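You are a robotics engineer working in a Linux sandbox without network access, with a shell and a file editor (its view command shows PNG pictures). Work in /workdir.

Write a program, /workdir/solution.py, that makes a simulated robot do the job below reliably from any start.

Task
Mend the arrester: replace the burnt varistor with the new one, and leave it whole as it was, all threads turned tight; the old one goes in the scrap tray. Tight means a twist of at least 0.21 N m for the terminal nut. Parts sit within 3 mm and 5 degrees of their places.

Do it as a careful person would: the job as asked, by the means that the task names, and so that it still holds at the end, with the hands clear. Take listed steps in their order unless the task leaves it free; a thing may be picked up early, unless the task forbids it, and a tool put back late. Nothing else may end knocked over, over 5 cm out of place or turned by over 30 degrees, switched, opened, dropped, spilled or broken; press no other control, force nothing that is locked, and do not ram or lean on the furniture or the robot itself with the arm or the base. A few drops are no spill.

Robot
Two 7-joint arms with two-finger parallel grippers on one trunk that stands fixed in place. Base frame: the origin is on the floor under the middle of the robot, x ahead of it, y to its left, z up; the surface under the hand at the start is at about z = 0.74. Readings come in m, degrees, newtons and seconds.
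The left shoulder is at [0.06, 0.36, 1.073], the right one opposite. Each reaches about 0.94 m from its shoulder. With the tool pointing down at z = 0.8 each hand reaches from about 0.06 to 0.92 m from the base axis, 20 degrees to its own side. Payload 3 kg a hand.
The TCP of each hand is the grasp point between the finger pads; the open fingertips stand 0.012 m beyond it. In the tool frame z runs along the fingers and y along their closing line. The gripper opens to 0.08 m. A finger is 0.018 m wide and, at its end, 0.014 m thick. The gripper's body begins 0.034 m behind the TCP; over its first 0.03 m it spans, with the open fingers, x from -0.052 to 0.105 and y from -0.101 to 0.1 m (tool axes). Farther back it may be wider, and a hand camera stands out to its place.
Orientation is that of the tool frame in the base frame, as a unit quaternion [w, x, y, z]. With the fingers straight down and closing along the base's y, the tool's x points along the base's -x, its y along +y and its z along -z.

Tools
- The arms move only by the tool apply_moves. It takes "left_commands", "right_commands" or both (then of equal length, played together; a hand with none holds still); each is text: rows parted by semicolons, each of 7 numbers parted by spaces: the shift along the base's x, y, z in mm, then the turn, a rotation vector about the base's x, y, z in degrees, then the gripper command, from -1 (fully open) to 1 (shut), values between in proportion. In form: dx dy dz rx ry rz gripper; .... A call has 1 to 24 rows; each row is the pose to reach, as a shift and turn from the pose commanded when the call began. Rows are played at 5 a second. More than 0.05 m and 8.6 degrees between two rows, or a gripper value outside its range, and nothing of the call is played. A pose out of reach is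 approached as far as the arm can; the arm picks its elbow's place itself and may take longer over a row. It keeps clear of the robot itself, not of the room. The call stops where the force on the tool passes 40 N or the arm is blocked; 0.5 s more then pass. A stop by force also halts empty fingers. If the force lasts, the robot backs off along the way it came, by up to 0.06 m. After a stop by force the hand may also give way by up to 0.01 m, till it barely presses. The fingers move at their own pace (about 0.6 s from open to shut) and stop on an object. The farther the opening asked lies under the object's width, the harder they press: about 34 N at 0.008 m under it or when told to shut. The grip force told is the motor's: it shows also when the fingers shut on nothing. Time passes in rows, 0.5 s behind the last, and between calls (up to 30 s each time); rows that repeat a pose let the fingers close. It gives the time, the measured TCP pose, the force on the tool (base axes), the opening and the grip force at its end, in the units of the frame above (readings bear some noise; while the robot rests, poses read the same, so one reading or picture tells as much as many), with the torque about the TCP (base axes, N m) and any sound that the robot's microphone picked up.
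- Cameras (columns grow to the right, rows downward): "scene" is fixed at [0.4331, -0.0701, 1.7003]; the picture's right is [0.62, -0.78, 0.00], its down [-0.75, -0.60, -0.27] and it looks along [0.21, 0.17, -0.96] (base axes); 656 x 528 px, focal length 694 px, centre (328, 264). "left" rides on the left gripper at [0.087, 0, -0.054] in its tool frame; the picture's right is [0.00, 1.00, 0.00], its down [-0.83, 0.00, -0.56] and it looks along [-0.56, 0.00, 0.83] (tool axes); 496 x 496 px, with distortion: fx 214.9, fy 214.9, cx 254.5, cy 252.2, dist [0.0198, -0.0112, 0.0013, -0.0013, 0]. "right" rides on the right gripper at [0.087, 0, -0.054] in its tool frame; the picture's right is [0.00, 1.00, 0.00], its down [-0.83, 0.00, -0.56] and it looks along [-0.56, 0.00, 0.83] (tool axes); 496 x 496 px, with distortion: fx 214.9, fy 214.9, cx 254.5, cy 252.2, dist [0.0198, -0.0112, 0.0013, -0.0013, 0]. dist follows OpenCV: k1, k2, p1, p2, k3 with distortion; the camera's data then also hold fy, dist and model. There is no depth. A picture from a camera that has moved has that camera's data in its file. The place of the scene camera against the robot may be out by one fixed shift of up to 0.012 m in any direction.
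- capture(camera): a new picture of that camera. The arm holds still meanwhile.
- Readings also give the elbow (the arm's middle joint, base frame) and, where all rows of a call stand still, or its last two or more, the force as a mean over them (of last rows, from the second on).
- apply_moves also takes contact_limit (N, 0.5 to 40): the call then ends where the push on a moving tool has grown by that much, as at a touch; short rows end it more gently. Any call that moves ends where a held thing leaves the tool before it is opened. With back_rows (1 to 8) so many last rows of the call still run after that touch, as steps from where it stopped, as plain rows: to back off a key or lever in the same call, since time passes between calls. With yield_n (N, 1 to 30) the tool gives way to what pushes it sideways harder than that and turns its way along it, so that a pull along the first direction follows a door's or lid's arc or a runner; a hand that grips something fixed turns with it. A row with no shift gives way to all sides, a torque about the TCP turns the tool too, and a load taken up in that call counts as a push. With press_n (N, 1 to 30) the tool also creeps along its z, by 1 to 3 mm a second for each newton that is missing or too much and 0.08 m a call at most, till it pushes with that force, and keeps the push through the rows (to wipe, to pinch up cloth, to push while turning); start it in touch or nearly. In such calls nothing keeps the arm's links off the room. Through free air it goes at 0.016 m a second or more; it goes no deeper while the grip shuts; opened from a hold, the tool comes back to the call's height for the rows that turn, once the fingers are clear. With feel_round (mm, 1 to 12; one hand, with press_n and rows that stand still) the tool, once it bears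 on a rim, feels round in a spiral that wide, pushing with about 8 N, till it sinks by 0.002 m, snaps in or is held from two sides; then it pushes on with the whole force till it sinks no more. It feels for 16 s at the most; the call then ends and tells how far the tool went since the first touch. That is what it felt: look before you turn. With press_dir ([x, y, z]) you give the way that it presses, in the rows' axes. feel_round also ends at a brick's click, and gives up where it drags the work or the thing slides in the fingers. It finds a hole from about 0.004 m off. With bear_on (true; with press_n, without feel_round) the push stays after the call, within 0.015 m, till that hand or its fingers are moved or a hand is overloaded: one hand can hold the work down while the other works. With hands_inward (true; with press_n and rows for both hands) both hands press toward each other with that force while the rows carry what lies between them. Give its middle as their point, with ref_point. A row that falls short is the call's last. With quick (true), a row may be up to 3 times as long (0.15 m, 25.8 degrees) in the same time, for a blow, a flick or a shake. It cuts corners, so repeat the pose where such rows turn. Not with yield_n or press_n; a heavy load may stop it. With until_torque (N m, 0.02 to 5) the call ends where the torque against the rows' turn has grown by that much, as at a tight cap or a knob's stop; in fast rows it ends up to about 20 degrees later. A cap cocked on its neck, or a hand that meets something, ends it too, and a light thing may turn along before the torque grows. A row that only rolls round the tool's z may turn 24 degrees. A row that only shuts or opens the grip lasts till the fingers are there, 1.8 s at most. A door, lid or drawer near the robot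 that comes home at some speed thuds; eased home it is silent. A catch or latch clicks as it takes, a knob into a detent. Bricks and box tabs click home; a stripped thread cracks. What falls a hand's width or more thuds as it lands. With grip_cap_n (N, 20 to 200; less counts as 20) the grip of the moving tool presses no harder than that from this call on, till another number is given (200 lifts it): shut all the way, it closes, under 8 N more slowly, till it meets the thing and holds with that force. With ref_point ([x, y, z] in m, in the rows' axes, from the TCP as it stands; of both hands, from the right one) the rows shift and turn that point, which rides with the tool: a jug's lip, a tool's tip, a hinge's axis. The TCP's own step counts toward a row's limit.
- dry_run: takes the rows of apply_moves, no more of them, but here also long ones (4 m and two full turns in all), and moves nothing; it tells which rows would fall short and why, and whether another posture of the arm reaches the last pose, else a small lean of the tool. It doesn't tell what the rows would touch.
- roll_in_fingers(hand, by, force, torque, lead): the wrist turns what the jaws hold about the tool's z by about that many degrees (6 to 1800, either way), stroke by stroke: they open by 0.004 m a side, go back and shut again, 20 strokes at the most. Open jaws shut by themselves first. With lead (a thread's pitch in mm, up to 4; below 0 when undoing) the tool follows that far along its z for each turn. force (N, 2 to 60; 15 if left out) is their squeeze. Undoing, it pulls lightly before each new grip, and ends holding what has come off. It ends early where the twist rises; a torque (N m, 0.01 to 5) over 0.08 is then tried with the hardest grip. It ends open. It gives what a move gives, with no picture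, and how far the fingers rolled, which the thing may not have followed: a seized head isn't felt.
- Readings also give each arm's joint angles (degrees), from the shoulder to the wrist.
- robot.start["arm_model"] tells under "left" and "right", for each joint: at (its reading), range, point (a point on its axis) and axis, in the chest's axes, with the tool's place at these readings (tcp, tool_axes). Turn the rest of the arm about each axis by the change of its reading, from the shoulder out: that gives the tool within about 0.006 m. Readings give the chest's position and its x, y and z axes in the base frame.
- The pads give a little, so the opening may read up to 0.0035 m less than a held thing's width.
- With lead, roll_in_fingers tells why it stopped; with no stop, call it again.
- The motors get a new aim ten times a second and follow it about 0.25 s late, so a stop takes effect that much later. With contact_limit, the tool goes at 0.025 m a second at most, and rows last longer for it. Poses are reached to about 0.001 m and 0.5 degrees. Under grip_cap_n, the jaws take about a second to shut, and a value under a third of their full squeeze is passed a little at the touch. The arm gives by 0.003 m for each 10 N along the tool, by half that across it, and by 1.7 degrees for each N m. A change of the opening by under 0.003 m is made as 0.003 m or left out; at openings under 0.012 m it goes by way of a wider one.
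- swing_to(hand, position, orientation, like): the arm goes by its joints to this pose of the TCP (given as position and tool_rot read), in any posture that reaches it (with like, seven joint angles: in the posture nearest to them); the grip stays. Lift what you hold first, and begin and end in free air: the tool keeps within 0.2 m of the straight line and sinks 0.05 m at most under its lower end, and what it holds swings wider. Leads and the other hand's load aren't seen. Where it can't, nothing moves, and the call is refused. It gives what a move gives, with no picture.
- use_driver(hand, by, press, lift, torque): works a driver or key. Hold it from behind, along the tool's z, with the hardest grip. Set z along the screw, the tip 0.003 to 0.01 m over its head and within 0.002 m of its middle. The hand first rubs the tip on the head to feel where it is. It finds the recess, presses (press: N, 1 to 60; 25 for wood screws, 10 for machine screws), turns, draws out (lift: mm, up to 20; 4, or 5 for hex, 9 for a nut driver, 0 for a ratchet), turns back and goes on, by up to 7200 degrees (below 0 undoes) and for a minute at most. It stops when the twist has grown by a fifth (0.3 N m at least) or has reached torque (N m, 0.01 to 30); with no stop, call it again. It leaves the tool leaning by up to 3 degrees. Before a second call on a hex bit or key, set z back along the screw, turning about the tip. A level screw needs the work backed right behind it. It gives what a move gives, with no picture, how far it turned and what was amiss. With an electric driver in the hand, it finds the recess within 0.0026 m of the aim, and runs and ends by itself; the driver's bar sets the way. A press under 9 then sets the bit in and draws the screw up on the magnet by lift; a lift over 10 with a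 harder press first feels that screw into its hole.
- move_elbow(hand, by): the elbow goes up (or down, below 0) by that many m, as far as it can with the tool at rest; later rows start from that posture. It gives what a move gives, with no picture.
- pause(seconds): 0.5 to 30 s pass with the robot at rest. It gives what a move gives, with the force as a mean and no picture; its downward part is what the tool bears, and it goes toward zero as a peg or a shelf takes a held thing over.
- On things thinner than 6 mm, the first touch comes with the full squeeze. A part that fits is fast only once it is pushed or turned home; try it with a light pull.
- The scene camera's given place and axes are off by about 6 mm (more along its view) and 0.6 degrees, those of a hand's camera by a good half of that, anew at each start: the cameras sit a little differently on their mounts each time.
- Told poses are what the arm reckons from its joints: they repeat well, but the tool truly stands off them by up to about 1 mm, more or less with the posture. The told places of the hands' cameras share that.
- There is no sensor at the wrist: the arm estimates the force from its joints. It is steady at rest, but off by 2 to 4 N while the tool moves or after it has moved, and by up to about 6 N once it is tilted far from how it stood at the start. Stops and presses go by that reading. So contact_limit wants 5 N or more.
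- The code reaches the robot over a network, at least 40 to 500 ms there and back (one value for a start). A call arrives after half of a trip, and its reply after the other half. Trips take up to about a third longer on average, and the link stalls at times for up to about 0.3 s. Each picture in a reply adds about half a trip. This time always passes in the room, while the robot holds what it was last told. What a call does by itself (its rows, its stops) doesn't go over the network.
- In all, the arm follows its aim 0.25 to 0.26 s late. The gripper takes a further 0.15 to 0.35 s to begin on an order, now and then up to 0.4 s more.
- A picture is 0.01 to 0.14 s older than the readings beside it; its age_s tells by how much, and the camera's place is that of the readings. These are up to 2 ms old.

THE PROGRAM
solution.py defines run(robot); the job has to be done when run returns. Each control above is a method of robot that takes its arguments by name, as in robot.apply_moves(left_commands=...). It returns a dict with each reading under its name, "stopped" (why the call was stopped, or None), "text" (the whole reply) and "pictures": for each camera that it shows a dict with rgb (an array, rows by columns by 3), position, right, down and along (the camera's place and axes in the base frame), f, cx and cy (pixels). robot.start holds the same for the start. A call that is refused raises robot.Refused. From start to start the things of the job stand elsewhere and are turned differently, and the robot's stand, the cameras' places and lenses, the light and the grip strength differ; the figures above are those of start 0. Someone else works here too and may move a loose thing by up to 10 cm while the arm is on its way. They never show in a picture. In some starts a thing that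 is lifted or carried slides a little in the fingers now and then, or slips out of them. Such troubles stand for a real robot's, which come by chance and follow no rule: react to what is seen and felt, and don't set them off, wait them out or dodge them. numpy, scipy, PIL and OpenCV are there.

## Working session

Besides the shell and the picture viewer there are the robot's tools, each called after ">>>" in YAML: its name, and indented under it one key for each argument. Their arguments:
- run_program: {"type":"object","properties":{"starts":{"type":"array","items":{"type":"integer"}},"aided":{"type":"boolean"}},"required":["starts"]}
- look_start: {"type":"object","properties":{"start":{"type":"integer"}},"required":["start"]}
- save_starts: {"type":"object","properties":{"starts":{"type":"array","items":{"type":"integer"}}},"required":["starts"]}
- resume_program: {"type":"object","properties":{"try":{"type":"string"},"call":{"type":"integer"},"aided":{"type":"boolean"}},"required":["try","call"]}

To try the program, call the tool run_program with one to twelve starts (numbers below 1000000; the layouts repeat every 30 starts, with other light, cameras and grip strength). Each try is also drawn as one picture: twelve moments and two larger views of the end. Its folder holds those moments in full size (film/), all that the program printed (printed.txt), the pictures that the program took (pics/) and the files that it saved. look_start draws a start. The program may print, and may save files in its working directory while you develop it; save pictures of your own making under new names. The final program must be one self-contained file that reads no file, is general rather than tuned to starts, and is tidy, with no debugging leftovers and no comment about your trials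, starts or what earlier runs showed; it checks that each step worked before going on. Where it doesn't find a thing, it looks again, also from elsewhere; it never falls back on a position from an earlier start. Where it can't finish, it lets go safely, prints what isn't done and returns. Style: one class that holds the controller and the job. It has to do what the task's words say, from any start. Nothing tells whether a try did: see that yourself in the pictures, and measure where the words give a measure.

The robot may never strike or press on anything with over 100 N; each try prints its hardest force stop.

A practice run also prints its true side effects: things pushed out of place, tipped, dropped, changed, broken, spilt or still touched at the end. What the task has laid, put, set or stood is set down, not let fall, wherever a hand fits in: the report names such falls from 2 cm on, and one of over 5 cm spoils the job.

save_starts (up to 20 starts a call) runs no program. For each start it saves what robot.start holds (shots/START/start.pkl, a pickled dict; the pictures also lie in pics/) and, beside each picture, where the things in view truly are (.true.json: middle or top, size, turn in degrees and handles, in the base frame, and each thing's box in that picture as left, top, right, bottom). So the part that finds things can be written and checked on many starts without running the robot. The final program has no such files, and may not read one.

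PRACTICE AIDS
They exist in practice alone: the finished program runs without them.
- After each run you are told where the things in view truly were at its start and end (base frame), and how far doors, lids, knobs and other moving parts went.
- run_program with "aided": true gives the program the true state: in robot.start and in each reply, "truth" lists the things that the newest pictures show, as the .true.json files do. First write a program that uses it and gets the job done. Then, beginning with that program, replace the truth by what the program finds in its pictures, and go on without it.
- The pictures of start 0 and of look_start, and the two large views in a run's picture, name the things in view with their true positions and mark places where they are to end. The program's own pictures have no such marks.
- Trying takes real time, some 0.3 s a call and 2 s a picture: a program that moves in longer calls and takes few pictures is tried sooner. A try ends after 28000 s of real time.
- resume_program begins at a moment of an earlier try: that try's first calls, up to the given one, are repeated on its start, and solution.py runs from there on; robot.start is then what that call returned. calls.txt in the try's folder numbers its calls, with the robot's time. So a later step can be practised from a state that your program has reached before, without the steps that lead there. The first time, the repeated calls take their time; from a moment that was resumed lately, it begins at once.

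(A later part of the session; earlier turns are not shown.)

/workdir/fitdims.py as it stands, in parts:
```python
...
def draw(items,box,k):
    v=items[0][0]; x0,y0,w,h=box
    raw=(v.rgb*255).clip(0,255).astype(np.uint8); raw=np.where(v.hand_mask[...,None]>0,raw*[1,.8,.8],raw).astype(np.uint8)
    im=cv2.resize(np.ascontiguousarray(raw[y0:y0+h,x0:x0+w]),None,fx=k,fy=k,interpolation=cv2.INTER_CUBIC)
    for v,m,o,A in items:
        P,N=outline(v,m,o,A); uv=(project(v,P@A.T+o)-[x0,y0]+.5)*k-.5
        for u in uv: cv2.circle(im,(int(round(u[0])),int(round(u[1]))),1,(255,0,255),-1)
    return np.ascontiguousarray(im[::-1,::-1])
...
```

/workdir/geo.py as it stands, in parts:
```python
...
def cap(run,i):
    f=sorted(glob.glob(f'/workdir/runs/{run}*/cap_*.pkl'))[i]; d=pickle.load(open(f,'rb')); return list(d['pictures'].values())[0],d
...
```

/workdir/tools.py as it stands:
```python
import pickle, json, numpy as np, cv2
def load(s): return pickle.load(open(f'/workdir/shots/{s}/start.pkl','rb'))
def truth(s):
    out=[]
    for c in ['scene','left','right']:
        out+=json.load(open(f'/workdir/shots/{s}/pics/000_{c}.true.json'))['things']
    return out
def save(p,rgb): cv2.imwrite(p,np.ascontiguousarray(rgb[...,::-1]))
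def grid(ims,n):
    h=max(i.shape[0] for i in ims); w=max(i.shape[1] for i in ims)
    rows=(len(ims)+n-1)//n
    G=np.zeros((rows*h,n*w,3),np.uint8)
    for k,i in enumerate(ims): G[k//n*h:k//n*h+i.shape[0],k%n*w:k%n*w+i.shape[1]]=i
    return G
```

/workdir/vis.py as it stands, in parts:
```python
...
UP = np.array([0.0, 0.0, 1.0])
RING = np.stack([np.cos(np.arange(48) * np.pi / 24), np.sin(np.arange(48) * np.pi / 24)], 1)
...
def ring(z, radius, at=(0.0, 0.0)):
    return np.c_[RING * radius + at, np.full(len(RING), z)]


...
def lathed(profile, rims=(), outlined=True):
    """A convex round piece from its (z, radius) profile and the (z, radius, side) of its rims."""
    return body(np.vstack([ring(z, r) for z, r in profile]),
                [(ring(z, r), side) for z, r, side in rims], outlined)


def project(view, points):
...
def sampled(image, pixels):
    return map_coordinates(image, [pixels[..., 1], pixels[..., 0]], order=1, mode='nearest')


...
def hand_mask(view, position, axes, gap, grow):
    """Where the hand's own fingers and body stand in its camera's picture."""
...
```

View /workdir/v/a.png

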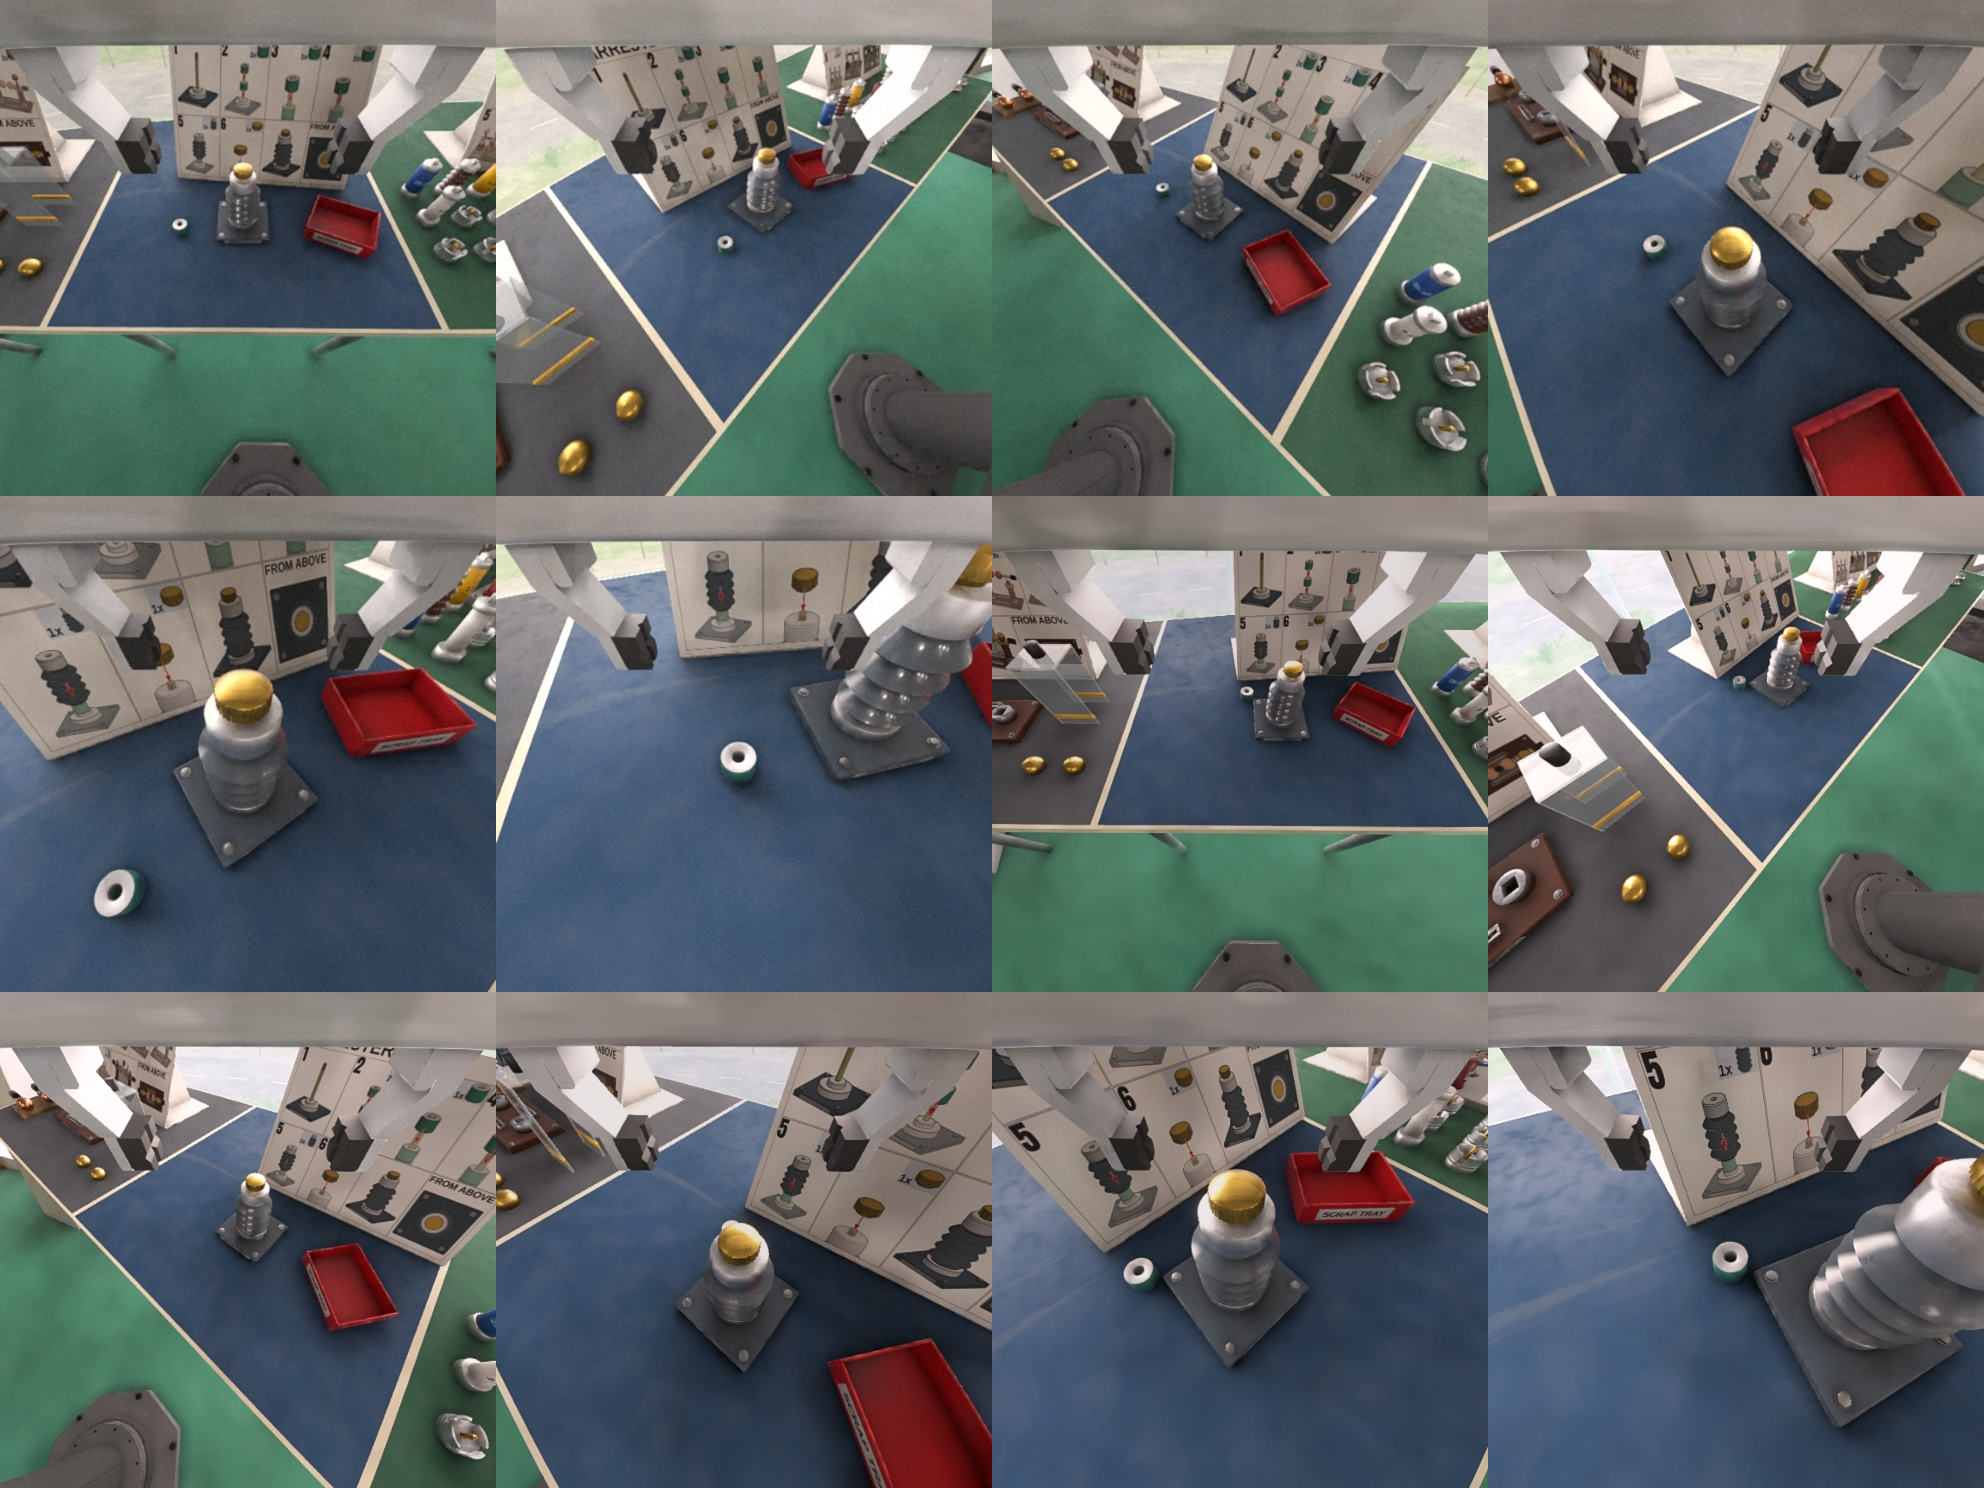

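>>> run_program:
  starts: [2,3,4,5,6,7,8,9,10,11,12,13]
  aided: true

```text
start 2: the program ran to its end; ended at 29 s after 22 calls; force stops 0; side effects: none; picture: runs/013_start2/film.png
truly, at the start (base frame, m): varistor middle [0.697, 0.149, 0.751], turned 82.0 degrees; arrester housing middle [0.65, -0.07, 0.815], turned -90.0 degrees; terminal nut middle [0.65, -0.07, 0.876], turned -90.0 degrees; scrap tray top [0.547, -0.223, 0.743], turned -97.0 degrees; scrap tray middle [0.547, -0.223, 0.757], turned -97.0 degrees; spark guard middle [0.67, 0.365, 0.824], turned -90.0 degrees; dome nut middle [0.53, 0.33, 0.752], turned -90.0 degrees; tail resistor middle [0.655, -0.47, 0.787], turned -75.0 degrees; blue capacitor middle [0.74, -0.47, 0.787], turned -102.0 degrees; connecting cup middle [0.57, -0.47, 0.757], turned -98.0 degrees; dome nut middle [0.53, 0.405, 0.752], turned -90.0 degrees; leaflet middle [0.896, -0.076, 0.873], turned -82.0 degrees; support insulator middle [0.74, -0.55, 0.787], turned -82.0 degrees; connecting cup middle [0.57, -0.55, 0.757], turned -70.0 degrees; connecting cup middle [0.655, -0.55, 0.757], turned -105.0 degrees
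truly, at the end (base frame, m): varistor middle [0.697, 0.149, 0.751], turned 82.0 degrees; arrester housing middle [0.65, -0.07, 0.815], turned -90.0 degrees; terminal nut middle [0.65, -0.07, 0.876], turned -90.0 degrees; scrap tray top [0.547, -0.223, 0.743], turned -97.0 degrees; spark guard middle [0.67, 0.365, 0.824], turned -90.0 degrees; leaflet middle [0.896, -0.076, 0.873], turned -82.0 degrees; connecting cup middle [0.57, -0.47, 0.757], turned -98.0 degrees; scrap tray middle [0.547, -0.223, 0.757], turned -97.0 degrees; connecting cup middle [0.57, -0.55, 0.757], turned -70.0 degrees; tail resistor middle [0.655, -0.47, 0.787], turned -75.0 degrees; connecting cup middle [0.57, -0.63, 0.757], turned -90.0 degrees

start 3: the program ran to its end; ended at 39 s after 22 calls; force stops 0; side effects: none; picture: runs/013_start3/film.png
truly, at the start (base frame, m): varistor middle [0.585, 0.133, 0.751], turned 119.0 degrees; arrester housing middle [0.7, 0.18, 0.815], turned -90.0 degrees; terminal nut middle [0.7, 0.18, 0.876], turned -90.0 degrees; scrap tray top [0.699, -0.037, 0.743], turned -79.0 degrees; connecting cup middle [0.62, -0.22, 0.757], turned -98.0 degrees; scrap tray middle [0.699, -0.037, 0.757], turned -79.0 degrees
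truly, at the end (base frame, m): varistor middle [0.585, 0.133, 0.751], turned 119.0 degrees; arrester housing middle [0.7, 0.18, 0.815], turned -90.0 degrees; terminal nut middle [0.7, 0.18, 0.876], turned -90.0 degrees; scrap tray top [0.699, -0.037, 0.743], turned -79.0 degrees; scrap tray middle [0.699, -0.037, 0.757], turned -79.0 degrees; leaflet middle [0.893, 0.301, 0.873], turned -88.0 degrees; connecting cup middle [0.62, -0.22, 0.757], turned -98.0 degrees; tail resistor middle [0.705, -0.22, 0.787], turned -75.0 degrees; blue capacitor middle [0.79, -0.22, 0.787], turned -102.0 degrees; connecting cup middle [0.62, -0.38, 0.757], turned -90.0 degrees; connecting cup middle [0.62, -0.3, 0.757], turned -70.0 degrees

start 4: the program ran to its end; ended at 31 s after 22 calls; force stops 0; side effects: none; picture: runs/013_start4/film.png
truly, at the start (base frame, m): varistor middle [0.643, 0.128, 0.751], turned 102.0 degrees; arrester housing middle [0.6, -0.02, 0.815], turned -90.0 degrees; terminal nut middle [0.6, -0.02, 0.876], turned -90.0 degrees; scrap tray top [0.565, -0.225, 0.743], turned -82.0 degrees; scrap tray middle [0.565, -0.225, 0.757], turned -82.0 degrees; tail resistor middle [0.605, -0.42, 0.787], turned -75.0 degrees; spark guard middle [0.62, 0.415, 0.824], turned -90.0 degrees; blue capacitor middle [0.69, -0.42, 0.787], turned -102.0 degrees; connecting cup middle [0.52, -0.42, 0.757], turned -98.0 degrees; dome nut middle [0.48, 0.38, 0.752], turned -90.0 degrees
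truly, at the end (base frame, m): varistor middle [0.643, 0.128, 0.751], turned 102.0 degrees; arrester housing middle [0.6, -0.02, 0.815], turned -90.0 degrees; terminal nut middle [0.6, -0.02, 0.876], turned -90.0 degrees; scrap tray top [0.565, -0.225, 0.743], turned -82.0 degrees; leaflet middle [0.861, 0.094, 0.873], turned -107.0 degrees; spark guard middle [0.62, 0.415, 0.824], turned -90.0 degrees; dome nut middle [0.48, 0.38, 0.752], turned -90.0 degrees; scrap tray middle [0.565, -0.225, 0.757], turned -82.0 degrees; dome nut middle [0.48, 0.455, 0.752], turned -90.0 degrees; connecting cup middle [0.52, -0.42, 0.757], turned -98.0 degrees; connecting cup middle [0.52, -0.5, 0.757], turned -70.0 degrees; tail resistor middle [0.605, -0.42, 0.787], turned -75.0 degrees; connecting cup middle [0.52, -0.58, 0.757], turned -90.0 degrees; connecting cup middle [0.605, -0.5, 0.757], turned -105.0 degrees; connecting cup middle [0.605, -0.58, 0.757], turned -80.0 degrees; blue capacitor middle [0.69, -0.42, 0.787], turned -102.0 degrees

start 5: the program ran to its end; ended at 31 s after 22 calls; force stops 0; side effects: none; picture: runs/013_start5/film.png
truly, at the start (base frame, m): varistor middle [0.725, 0.24, 0.751], turned -155.0 degrees; arrester housing middle [0.7, 0.13, 0.815], turned -90.0 degrees; terminal nut middle [0.7, 0.13, 0.876], turned -90.0 degrees; scrap tray top [0.651, -0.088, 0.743], turned -99.0 degrees; scrap tray middle [0.651, -0.088, 0.757], turned -99.0 degrees; connecting cup middle [0.62, -0.27, 0.757], turned -98.0 degrees; tail resistor middle [0.705, -0.27, 0.787], turned -75.0 degrees; dome nut middle [0.58, 0.53, 0.752], turned -90.0 degrees; spark guard middle [0.72, 0.565, 0.824], turned -90.0 degrees; connecting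 cup middle [0.62, -0.35, 0.757], turned -70.0 degrees; dome nut middle [0.58, 0.605, 0.752], turned -90.0 degrees; blue capacitor middle [0.79, -0.27, 0.787], turned -102.0 degrees; connecting cup middle [0.705, -0.35, 0.757], turned -105.0 degrees
truly, at the end (base frame, m): varistor middle [0.725, 0.24, 0.751], turned -155.0 degrees; arrester housing middle [0.7, 0.13, 0.815], turned -90.0 degrees; terminal nut middle [0.7, 0.13, 0.876], turned -90.0 degrees; scrap tray top [0.651, -0.088, 0.743], turned -99.0 degrees; leaflet middle [0.973, 0.026, 0.873], turned -92.0 degrees; scrap tray middle [0.651, -0.088, 0.757], turned -99.0 degrees; connecting cup middle [0.62, -0.43, 0.757], turned -90.0 degrees; connecting cup middle [0.62, -0.35, 0.757], turned -70.0 degrees

start 6: the program ran to its end; ended at 28 s after 22 calls; force stops 0; side effects: none; picture: runs/013_start6/film.png
truly, at the start (base frame, m): varistor middle [0.471, 0.041, 0.751], turned -76.0 degrees; arrester housing middle [0.55, 0.03, 0.815], turned -90.0 degrees; terminal nut middle [0.55, 0.03, 0.876], turned -90.0 degrees; scrap tray top [0.593, -0.141, 0.743], turned -99.0 degrees; blue capacitor middle [0.64, -0.37, 0.787], turned -102.0 degrees; tail resistor middle [0.555, -0.37, 0.787], turned -75.0 degrees; spark guard middle [0.57, 0.465, 0.824], turned -90.0 degrees; support insulator middle [0.64, -0.45, 0.787], turned -82.0 degrees; scrap tray middle [0.593, -0.141, 0.757], turned -99.0 degrees; leaflet middle [0.782, -0.039, 0.873], turned -86.0 degrees; connecting cup middle [0.47, -0.37, 0.757], turned -98.0 degrees; connecting cup middle [0.555, -0.45, 0.757], turned -105.0 degrees; yellow capacitor middle [0.64, -0.53, 0.787], turned -95.0 degrees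; connecting cup middle [0.47, -0.45, 0.757], turned -70.0 degrees; dome nut middle [0.43, 0.43, 0.752], turned -90.0 degrees; connecting cup middle [0.555, -0.53, 0.757], turned -80.0 degrees
truly, at the end (base frame, m): varistor middle [0.471, 0.041, 0.751], turned -76.0 degrees; arrester housing middle [0.55, 0.03, 0.815], turned -90.0 degrees; terminal nut middle [0.55, 0.03, 0.876], turned -90.0 degrees; scrap tray top [0.593, -0.141, 0.743], turned -99.0 degrees; scrap tray middle [0.593, -0.141, 0.757], turned -99.0 degrees; leaflet middle [0.782, -0.039, 0.873], turned -86.0 degrees; connecting cup middle [0.47, -0.45, 0.757], turned -70.0 degrees; tail resistor middle [0.555, -0.37, 0.787], turned -75.0 degrees; connecting cup middle [0.47, -0.37, 0.757], turned -98.0 degrees; connecting cup middle [0.47, -0.53, 0.757], turned -90.0 degrees; connecting cup middle [0.555, -0.45, 0.757], turned -105.0 degrees; connecting cup middle [0.555, -0.53, 0.757], turned -80.0 degrees; support insulator middle [0.64, -0.45, 0.787], turned -82.0 degrees; blue capacitor middle [0.64, -0.37, 0.787], turned -102.0 degrees; yellow capacitor middle [0.64, -0.53, 0.787], turned -95.0 degrees; spark guard middle [0.57, 0.465, 0.824], turned -90.0 degrees

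start 7: the program ran to its end; ended at 34 s after 22 calls; force stops 0; side effects: none; picture: runs/013_start7/film.png
truly, at the start (base frame, m): varistor middle [0.551, 0.124, 0.751], turned -71.0 degrees; arrester housing middle [0.5, -0.02, 0.815], turned -90.0 degrees; terminal nut middle [0.5, -0.02, 0.876], turned -90.0 degrees; scrap tray top [0.423, -0.168, 0.743], turned -104.0 degrees; tail resistor middle [0.505, -0.42, 0.787], turned -75.0 degrees; blue capacitor middle [0.59, -0.42, 0.787], turned -102.0 degrees; spark guard middle [0.52, 0.415, 0.824], turned -90.0 degrees; leaflet middle [0.745, -0.131, 0.873], turned -81.0 degrees; support insulator middle [0.59, -0.5, 0.787], turned -82.0 degrees; scrap tray middle [0.423, -0.168, 0.757], turned -104.0 degrees; connecting cup middle [0.42, -0.42, 0.757], turned -98.0 degrees; connecting cup middle [0.505, -0.5, 0.757], turned -105.0 degrees; dome nut middle [0.38, 0.38, 0.752], turned -90.0 degrees; connecting cup middle [0.42, -0.5, 0.757], turned -70.0 degrees
truly, at the end (base frame, m): varistor middle [0.551, 0.124, 0.751], turned -71.0 degrees; arrester housing middle [0.5, -0.02, 0.815], turned -90.0 degrees; terminal nut middle [0.5, -0.02, 0.876], turned -90.0 degrees; scrap tray top [0.423, -0.168, 0.743], turned -104.0 degrees; spark guard middle [0.52, 0.415, 0.824], turned -90.0 degrees; leaflet middle [0.745, -0.131, 0.873], turned -81.0 degrees; dome nut middle [0.38, 0.38, 0.752], turned -90.0 degrees; scrap tray middle [0.423, -0.168, 0.757], turned -104.0 degrees; tail resistor middle [0.505, -0.42, 0.787], turned -75.0 degrees; connecting cup middle [0.42, -0.42, 0.757], turned -98.0 degrees; connecting cup middle [0.42, -0.5, 0.757], turned -70.0 degrees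; connecting cup middle [0.505, -0.5, 0.757], turned -105.0 degrees; blue capacitor middle [0.59, -0.42, 0.787], turned -102.0 degrees; support insulator middle [0.59, -0.5, 0.787], turned -82.0 degrees; connecting cup middle [0.42, -0.58, 0.757], turned -90.0 degrees; connecting cup middle [0.505, -0.58, 0.757], turned -80.0 degrees

start 8: the program ran to its end; ended at 31 s after 22 calls; force stops 0; side effects: none; picture: runs/013_start8/film.png
truly, at the start (base frame, m): varistor middle [0.541, 0.219, 0.751], turned 78.0 degrees; arrester housing middle [0.65, 0.13, 0.815], turned -90.0 degrees; terminal nut middle [0.65, 0.13, 0.876], turned -90.0 degrees; scrap tray top [0.673, -0.061, 0.743], turned -104.0 degrees; scrap tray middle [0.673, -0.061, 0.757], turned -104.0 degrees; tail resistor middle [0.655, -0.27, 0.787], turned -75.0 degrees; connecting cup middle [0.57, -0.27, 0.757], turned -98.0 degrees; blue capacitor middle [0.74, -0.27, 0.787], turned -102.0 degrees
truly, at the end (base frame, m): varistor middle [0.541, 0.219, 0.751], turned 78.0 degrees; arrester housing middle [0.65, 0.13, 0.815], turned -90.0 degrees; terminal nut middle [0.65, 0.13, 0.876], turned -90.0 degrees; scrap tray top [0.673, -0.061, 0.743], turned -104.0 degrees; scrap tray middle [0.673, -0.061, 0.757], turned -104.0 degrees; spark guard middle [0.67, 0.565, 0.824], turned -90.0 degrees; leaflet middle [0.92, 0.203, 0.873], turned -81.0 degrees; connecting cup middle [0.57, -0.43, 0.757], turned -90.0 degrees; connecting cup middle [0.57, -0.35, 0.757], turned -70.0 degrees; connecting cup middle [0.57, -0.27, 0.757], turned -98.0 degrees

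start 9: the program ran to its end; ended at 33 s after 22 calls; force stops 0; side effects: none; picture: runs/013_start9/film.png
truly, at the start (base frame, m): varistor middle [0.771, 0.118, 0.751], turned 4.0 degrees; arrester housing middle [0.7, -0.02, 0.815], turned -90.0 degrees; terminal nut middle [0.7, -0.02, 0.876], turned -90.0 degrees; scrap tray top [0.695, -0.207, 0.743], turned -72.0 degrees; spark guard middle [0.72, 0.415, 0.824], turned -90.0 degrees; tail resistor middle [0.705, -0.42, 0.787], turned -75.0 degrees; scrap tray middle [0.695, -0.207, 0.757], turned -72.0 degrees; connecting cup middle [0.62, -0.42, 0.757], turned -98.0 degrees
truly, at the end (base frame, m): varistor middle [0.771, 0.118, 0.751], turned 4.0 degrees; arrester housing middle [0.7, -0.02, 0.815], turned -90.0 degrees; terminal nut middle [0.7, -0.02, 0.876], turned -90.0 degrees; scrap tray top [0.695, -0.207, 0.743], turned -72.0 degrees; leaflet middle [0.967, 0.061, 0.873], turned -71.0 degrees; scrap tray middle [0.695, -0.207, 0.757], turned -72.0 degrees; connecting cup middle [0.62, -0.42, 0.757], turned -98.0 degrees; connecting cup middle [0.62, -0.5, 0.757], turned -70.0 degrees; connecting cup middle [0.62, -0.58, 0.757], turned -90.0 degrees

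start 10: the program ran to its end; ended at 35 s after 22 calls; force stops 0; side effects: none; picture: runs/013_start10/film.png
truly, at the start (base frame, m): varistor middle [0.538, 0.207, 0.751], turned -99.0 degrees; arrester housing middle [0.7, 0.13, 0.815], turned -90.0 degrees; terminal nut middle [0.7, 0.13, 0.876], turned -90.0 degrees; scrap tray top [0.621, -0.087, 0.743], turned -95.0 degrees; scrap tray middle [0.621, -0.087, 0.757], turned -95.0 degrees; tail resistor middle [0.705, -0.27, 0.787], turned -75.0 degrees; dome nut middle [0.58, 0.53, 0.752], turned -90.0 degrees; connecting cup middle [0.62, -0.27, 0.757], turned -98.0 degrees
truly, at the end (base frame, m): varistor middle [0.538, 0.207, 0.751], turned -99.0 degrees; arrester housing middle [0.7, 0.13, 0.815], turned -90.0 degrees; terminal nut middle [0.7, 0.13, 0.876], turned -90.0 degrees; scrap tray top [0.621, -0.087, 0.743], turned -95.0 degrees; scrap tray middle [0.621, -0.087, 0.757], turned -95.0 degrees; dome nut middle [0.58, 0.53, 0.752], turned -90.0 degrees; spark guard middle [0.72, 0.565, 0.824], turned -90.0 degrees; dome nut middle [0.58, 0.605, 0.752], turned -90.0 degrees; connecting cup middle [0.62, -0.43, 0.757], turned -90.0 degrees; connecting cup middle [0.62, -0.35, 0.757], turned -70.0 degrees

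start 11: the program ran to its end; ended at 35 s after 22 calls; force stops 0; side effects: none; picture: runs/013_start11/film.png
truly, at the start (base frame, m): varistor middle [0.608, 0.146, 0.751], turned 50.0 degrees; arrester housing middle [0.65, 0.03, 0.815], turned -90.0 degrees; terminal nut middle [0.65, 0.03, 0.876], turned -90.0 degrees; scrap tray top [0.599, -0.157, 0.743], turned -121.0 degrees; scrap tray middle [0.599, -0.157, 0.757], turned -121.0 degrees; spark guard middle [0.67, 0.465, 0.824], turned -90.0 degrees; dome nut middle [0.53, 0.43, 0.752], turned -90.0 degrees; tail resistor middle [0.655, -0.37, 0.787], turned -75.0 degrees; connecting cup middle [0.57, -0.37, 0.757], turned -98.0 degrees; leaflet middle [0.899, 0.065, 0.873], turned -82.0 degrees; blue capacitor middle [0.74, -0.37, 0.787], turned -102.0 degrees; dome nut middle [0.53, 0.505, 0.752], turned -90.0 degrees
truly, at the end (base frame, m): varistor middle [0.608, 0.146, 0.751], turned 50.0 degrees; arrester housing middle [0.65, 0.03, 0.815], turned -90.0 degrees; terminal nut middle [0.65, 0.03, 0.876], turned -90.0 degrees; scrap tray top [0.599, -0.157, 0.743], turned -121.0 degrees; leaflet middle [0.899, 0.065, 0.873], turned -82.0 degrees; dome nut middle [0.53, 0.43, 0.752], turned -90.0 degrees; scrap tray middle [0.599, -0.157, 0.757], turned -121.0 degrees; spark guard middle [0.67, 0.465, 0.824], turned -90.0 degrees; connecting cup middle [0.57, -0.45, 0.757], turned -70.0 degrees; connecting cup middle [0.57, -0.37, 0.757], turned -98.0 degrees; connecting cup middle [0.57, -0.53, 0.757], turned -90.0 degrees; tail resistor middle [0.655, -0.37, 0.787], turned -75.0 degrees; connecting cup middle [0.655, -0.45, 0.757], turned -105.0 degrees

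start 12: the program ran to its end; ended at 36 s after 22 calls; force stops 0; side effects: none; picture: runs/013_start12/film.png
truly, at the start (base frame, m): varistor middle [0.598, 0.093, 0.751], turned -71.0 degrees; arrester housing middle [0.7, 0.03, 0.815], turned -90.0 degrees; terminal nut middle [0.7, 0.03, 0.876], turned -90.0 degrees; scrap tray top [0.669, -0.147, 0.743], turned -92.0 degrees; scrap tray middle [0.669, -0.147, 0.757], turned -92.0 degrees; tail resistor middle [0.705, -0.37, 0.787], turned -75.0 degrees; blue capacitor middle [0.79, -0.37, 0.787], turned -102.0 degrees; connecting cup middle [0.62, -0.37, 0.757], turned -98.0 degrees; support insulator middle [0.79, -0.45, 0.787], turned -82.0 degrees; connecting cup middle [0.62, -0.45, 0.757], turned -70.0 degrees; connecting cup middle [0.705, -0.45, 0.757], turned -105.0 degrees; spark guard middle [0.72, 0.465, 0.824], turned -90.0 degrees; yellow capacitor middle [0.79, -0.53, 0.787], turned -95.0 degrees; connecting cup middle [0.62, -0.53, 0.757], turned -90.0 degrees; connecting cup middle [0.705, -0.53, 0.757], turned -80.0 degrees; dome nut middle [0.58, 0.43, 0.752], turned -90.0 degrees
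truly, at the end (base frame, m): varistor middle [0.598, 0.093, 0.751], turned -71.0 degrees; arrester housing middle [0.7, 0.03, 0.815], turned -90.0 degrees; terminal nut middle [0.7, 0.03, 0.876], turned -90.0 degrees; scrap tray top [0.669, -0.147, 0.743], turned -92.0 degrees; scrap tray middle [0.669, -0.147, 0.757], turned -92.0 degrees; leaflet middle [0.955, 0.141, 0.873], turned -79.0 degrees; dome nut middle [0.58, 0.43, 0.752], turned -90.0 degrees; spark guard middle [0.72, 0.465, 0.824], turned -90.0 degrees; dome nut middle [0.58, 0.505, 0.752], turned -90.0 degrees; connecting cup middle [0.62, -0.45, 0.757], turned -70.0 degrees; connecting cup middle [0.62, -0.37, 0.757], turned -98.0 degrees; connecting cup middle [0.62, -0.53, 0.757], turned -90.0 degrees

start 13: the program ran to its end; ended at 37 s after 22 calls; force stops 0; side effects: none; picture: runs/013_start13/film.png
truly, at the start (base frame, m): varistor middle [0.749, 0.141, 0.751], turned -54.0 degrees; arrester housing middle [0.7, 0.03, 0.815], turned -90.0 degrees; terminal nut middle [0.7, 0.03, 0.876], turned -90.0 degrees; scrap tray top [0.724, -0.189, 0.743], turned -57.0 degrees; spark guard middle [0.72, 0.465, 0.824], turned -90.0 degrees; dome nut middle [0.58, 0.43, 0.752], turned -90.0 degrees; dome nut middle [0.58, 0.505, 0.752], turned -90.0 degrees; tail resistor middle [0.705, -0.37, 0.787], turned -75.0 degrees; connecting cup middle [0.62, -0.37, 0.757], turned -98.0 degrees; connecting cup middle [0.62, -0.45, 0.757], turned -70.0 degrees
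truly, at the end (base frame, m): varistor middle [0.749, 0.141, 0.751], turned -54.0 degrees; arrester housing middle [0.7, 0.03, 0.815], turned -90.0 degrees; terminal nut middle [0.7, 0.03, 0.876], turned -90.0 degrees; scrap tray top [0.724, -0.189, 0.743], turned -57.0 degrees; leaflet middle [0.956, 0.056, 0.873], turned -88.0 degrees; scrap tray middle [0.724, -0.189, 0.757], turned -57.0 degrees; connecting cup middle [0.62, -0.45, 0.757], turned -70.0 degrees; connecting cup middle [0.62, -0.37, 0.757], turned -98.0 degrees; connecting cup middle [0.62, -0.53, 0.757], turned -90.0 degrees
```

```bash
cd /workdir
cat > ds.py <<'E'
import pickle,glob,numpy as np
from tools import *
def data(s): return pickle.load(open(sorted(glob.glob(f'/workdir/runs/01[2-4]_start{s}/data.pkl'))[-1],'rb'))
def things(d):
    T={}
    for e in [d['start']]+d['log']:
        for t in e['truth']:
            if 'centre' in t: T[t['name']]=t
    return T
E
python -c "
from ds import *
ims=[]
for s in range(2,14):
    d=data(s); ims.append(d['log'][0]['picture']['rgb'][::-1,::-1][100:420])
save('v/a.png',grid(ims,4))"
```

```text
(no output)
```

View /workdir/v/a.png

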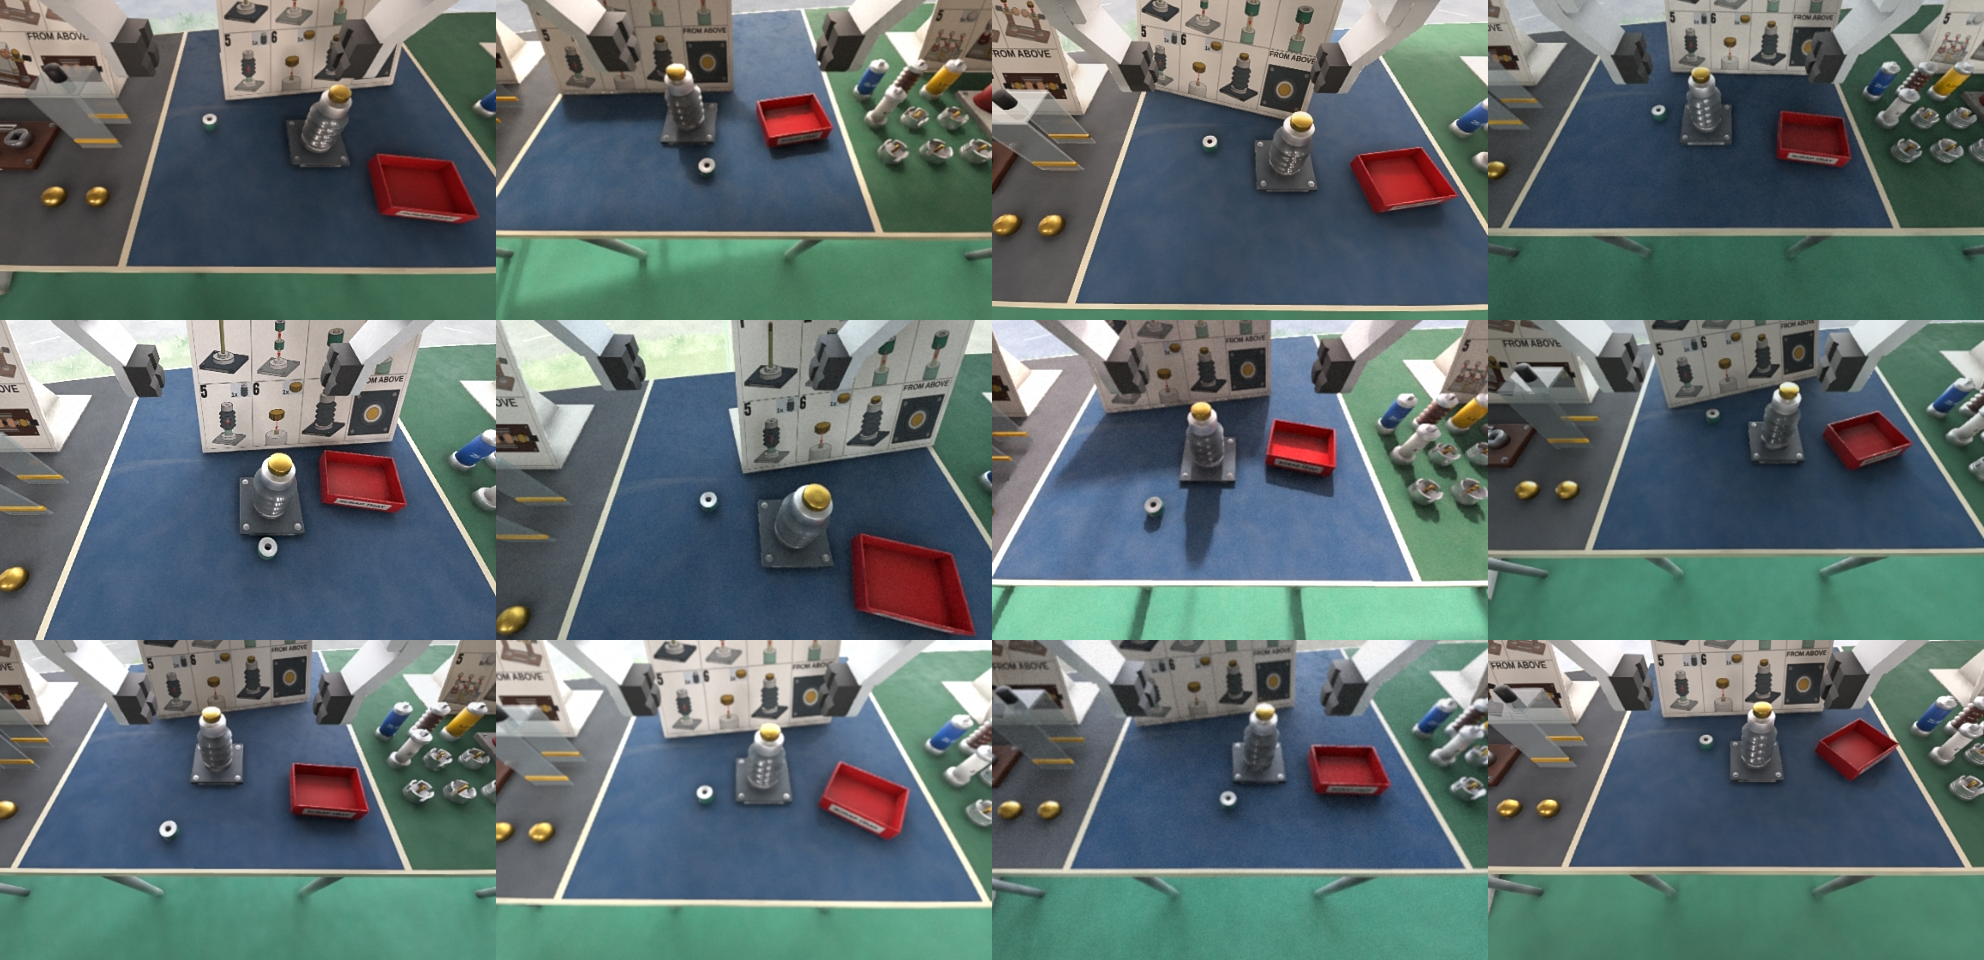

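```bash
cd /workdir && cat > stats.py <<'E'
from ds import *
from vis import *
from types import SimpleNamespace as NS
np.set_printoptions(precision=2,suppress=True,linewidth=200)
def meas(st,h):
    q=st[h+'_tool_rot']; return np.array(st[h+'_position']),Rotation.from_quat([*q[1:],q[0]]).as_matrix()
def mk(d,e):
    h=e['hand']; p=e['picture']; s=d['start']; sp=s['pictures'][h]; p0,A0=meas(s,h)
    m=A0.T@(np.array(sp['position'])-p0); M=A0.T@Rotation.from_matrix(np.array([sp['right'],sp['down'],sp['along']]).T).as_matrix()
    P,A=meas(e['state'],h)
    v=NS(rgb=p['rgb'].astype(np.float32)/255,position=P+A@m,axes=A@M,focal=np.array([p['f'],p['fy']]),centre=np.array([p['cx'],p['cy']]),dist=p['dist'])
    v.hand_mask=hand_mask(v,P,A,e['state'][h+'_finger_gap'],3); return v
def col(v,P):
    uv=project(v,P); im=cv2.GaussianBlur(v.rgb,(0,0),1); c=np.stack([sampled(im[...,k],uv) for k in range(3)],-1); return c
def ch(c):
    l=np.log(c+.02); return np.stack([l[...,0]-l[...,1],l[...,2]-l[...,1],c.mean(-1)],-1)
if __name__=='__main__':
  for s in range(14):
    d=data(s); T=things(d); a=np.array(T['terminal nut']['centre']); a[2]=0; n=np.array(T['varistor']['centre']); t=np.array(T['scrap tray']['centre'])
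    v=mk(d,d['log'][4]); w=mk(d,d['log'][8]); u=(w.position-n)*[1,1,0]; u/=np.linalg.norm(u); e=(v.position-a)*[1,1,0]; e/=np.linalg.norm(e)
    f=lambda v,P: np.median(ch(col(v,P)),0)
    print(s,'mat',f(v,a+ring(.74,.1)),'plate',f(v,a+ring(.752,.047)[np.argsort(-RING@e[:2])[:20]]),'nut',f(v,a+ring(.884,.008)),'side',f(w,n+u*.015+np.outer([-.004,0,.002],UP)),'face',f(w,ring(.762,.01,n[:2])),'tray',f(mk(d,d['log'][0]),ring(.75,.02,t[:2])),'body',np.median(ch(v.rgb[470:]).reshape(-1,3),0))
E
python stats.py
```

```text
0 mat [-0.23  0.23  0.25] plate [-0.04  0.05  0.27] nut [ 0.24 -0.73  0.59] side [-0.55 -0.05  0.19] face [ 0.04 -0.01  0.91] tray [1.01 0.01 0.29] body [ 0.05 -0.04  0.53]
1 mat [-0.22  0.24  0.24] plate [-0.02  0.06  0.26] nut [ 0.22 -0.57  0.63] side [-0.55 -0.1   0.26] face [ 0.07 -0.01  0.66] tray [1.32 0.03 0.19] body [ 0.07 -0.03  0.51]
2 mat [-0.23  0.21  0.19] plate [-0.03  0.03  0.18] nut [ 0.27 -0.78  0.45] side [-0.54 -0.17  0.3 ] face [ 0.06 -0.04  0.59] tray [1.45 0.01 0.21] body [ 0.08 -0.06  0.57]
3 mat [-0.24  0.21  0.25] plate [-0.02  0.01  0.22] nut [ 0.26 -0.81  0.52] side [-0.6  -0.12  0.12] face [ 0.06 -0.04  0.75] tray [ 1.24 -0.02  0.44] body [ 0.05 -0.06  0.38]
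4 mat [-0.21  0.2   0.32] plate [-0.02  0.02  0.28] nut [-0.12  0.15  0.48] side [-0.04 -0.07  0.56] face [-0.02 -0.03  0.34] tray [ 1.36 -0.01  0.31] body [ 0.08 -0.06  0.69]
5 mat [-0.31  0.25  0.2 ] plate [-0.11  0.08  0.21] nut [ 0.12 -0.51  0.4 ] side [-0.68 -0.11  0.26] face [-0.02  0.01  0.62] tray [1.09 0.03 0.19] body [ 0.01 -0.01  0.56]
6 mat [-0.27  0.25  0.28] plate [-0.09  0.08  0.28] nut [ 0.18 -0.69  0.67] side [-0.37  0.22  0.16] face [-0.    0.    0.59] tray [1.03 0.03 0.36] body [0.02 0.   0.67]
7 mat [-0.32  0.26  0.24] plate [-0.14  0.09  0.23] nut [ 0.16 -0.69  0.37] side [-0.55  0.2   0.13] face [-0.11  0.03  0.39] tray [1.37 0.04 0.25] body [-0.04  0.01  0.56]
8 mat [-0.21  0.25  0.31] plate [-0.02  0.08  0.27] nut [ 0.26 -0.72  0.61] side [-0.45  0.08  0.16] face [0.06 0.01 0.68] tray [1.24 0.04 0.49] body [ 0.06 -0.02  0.47]
9 mat [-0.32  0.26  0.27] plate [-0.11  0.06  0.26] nut [ 0.13 -0.68  0.75] side [-0.7  -0.02  0.16] face [-0.02  0.01  0.68] tray [0.94 0.03 0.28] body [-0.03 -0.03  0.55]
10 mat [-0.27  0.28  0.32] plate [-0.07  0.09  0.3 ] nut [ 0.   -0.13  0.87] side [-0.53  0.05  0.14] face [-0.    0.02  0.87] tray [1.01 0.05 0.37] body [ 0.03 -0.01  0.55]
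11 mat [-0.27  0.25  0.36] plate [-0.09  0.07  0.34] nut [ 0.04 -0.58  0.82] side [-0.39  0.15  0.23] face [-0.   -0.    0.97] tray [1.15 0.04 0.4 ] body [ 0.02 -0.01  0.71]
12 mat [-0.32  0.3   0.25] plate [-0.1   0.1   0.25] nut [ 0.02 -0.21  0.92] side [-0.66 -0.05  0.19] face [-0.02  0.04  0.74] tray [1.07 0.07 0.33] body [-0.04  0.01  0.46]
13 mat [-0.26  0.25  0.26] plate [-0.07  0.08  0.28] nut [ 0.23 -0.74  0.56] side [-0.33  0.22  0.18] face [-0.    0.    0.48] tray [0.81 0.01 0.38] body [ 0.04 -0.02  0.51]
```

```bash
cd /workdir && python -c "
from stats import *
from fitdims import draw
d=data(4); T=things(d); a=np.array(T['terminal nut']['centre']); a[2]=0
print(d['start']['left_position'],d['start']['left_tool_rot'],d['start']['pictures']['left']['position'])
ims=[]
for i in (3,4,5,6,7,8):
    e=d['log'][i]; v=mk(d,e); print(e['state']['left_position'],e['state']['left_tool_rot'],np.round(v.position-e['picture']['position'],4)*1000,e['state']['stopped'],e['picture']['age_s'],e['state']['t'])
    ims.append(draw([(v,[lathed([(.870,.0156),(.882,.0156)])],a,np.eye(3))],(0,0,496,496),1))
save('v/a.png',grid(ims[:4],4))"
```

```text
[0.4864, 0.1786, 1.1443] [0.0, 0.001, 1.0, 0.0] [0.4  0.18 1.2 ]
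[0.5995, -0.0203, 0.9598] [0.0, -0.302, 0.953, 0.0] [-0.7 -0.2  0.3] None 0.046 12.0
[0.5999, -0.0194, 0.9099] [-0.001, 0.385, 0.923, 0.002] [ 1.2 -0.6  0. ] None 0.046 15.1
[0.6001, -0.0199, 0.96] [0.0, 0.887, 0.462, 0.003] [ 1.6 -2.9  0.6] None 0.032 18.3
[0.6, -0.0194, 0.9102] [0.0, 0.976, -0.219, 0.001] [-0.9 -3.8  0.1] None 0.018 21.3
[0.6425, 0.1283, 0.9201] [-0.001, 0.188, 0.982, -0.001] [ 0.3 -1.2  0.3] None 0.036 28.9
[0.643, 0.1282, 0.8654] [-0.001, 0.189, 0.982, 0.0] [ 0.8 -0.5  0.2] None 0.029 30.2
```

View /workdir/v/a.png

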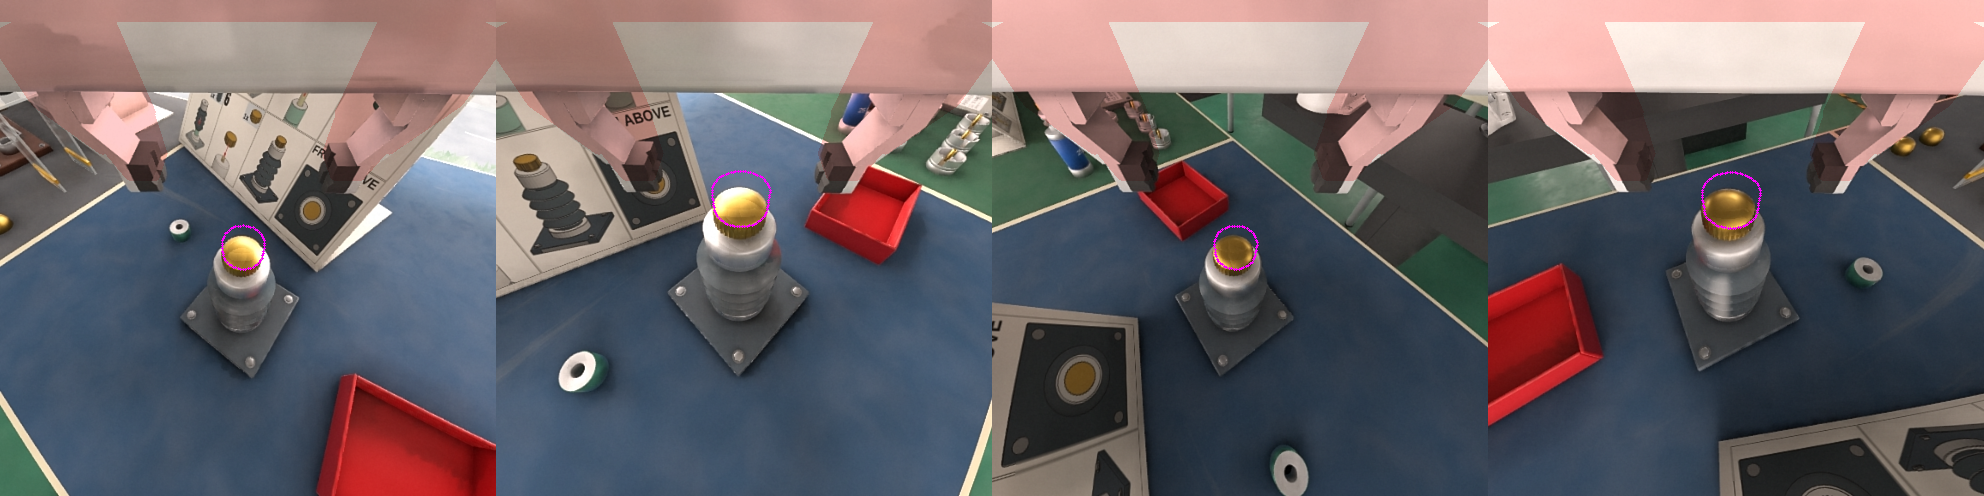

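```bash
cd /workdir
python - <<'E'
from stats import *
from geo import cap
for run,i,P in [('008',12,np.array([[.685,.08,z] for z in (.82,.825,.83,.834)])),('008',12,ring(.838,.01,(.7,.08))),('008',12,np.array([[.685,.08,z] for z in (.80,.805,.81)])),('009',2,None)]:
    p,d=cap(run,i); e=dict(hand='left',picture=p,state=d['state']); v=mk(data(0),e)
    if P is None:
        Q,A=meas(d['state'],'left'); P=Q+np.array([[-.015,0,z] for z in (-.012,-.016,-.02)])
    print(run,i,np.median(ch(col(v,P)),0),ch(col(v,P)).std(0))
E
```

```text
008 12 [ 0.09 -0.06  0.2 ] [0.12 0.02 0.07]
008 12 [ 0.1  -0.1   0.28] [0.03 0.13 0.05]
008 12 [-0.17 -0.11  0.33] [0.11 0.01 0.03]
009 2 [ 0.08 -0.08  0.49] [0.09 0.11 0.17]
```

```bash
cd /workdir && python - <<'E'
from geo import *
ims=[]
for run,i in [('008',12),('009',1),('009',2),('009',4),('009',6),('010',3),('010',12),('010',13)]:
    p,d=cap(run,i); ims.append(cv2.resize(p['rgb'][::-1,::-1][60:300,120:360],None,fx=2,fy=2,interpolation=cv2.INTER_CUBIC))
save('v/a.png',grid(ims,4))
E
```

```text
(no output)
```

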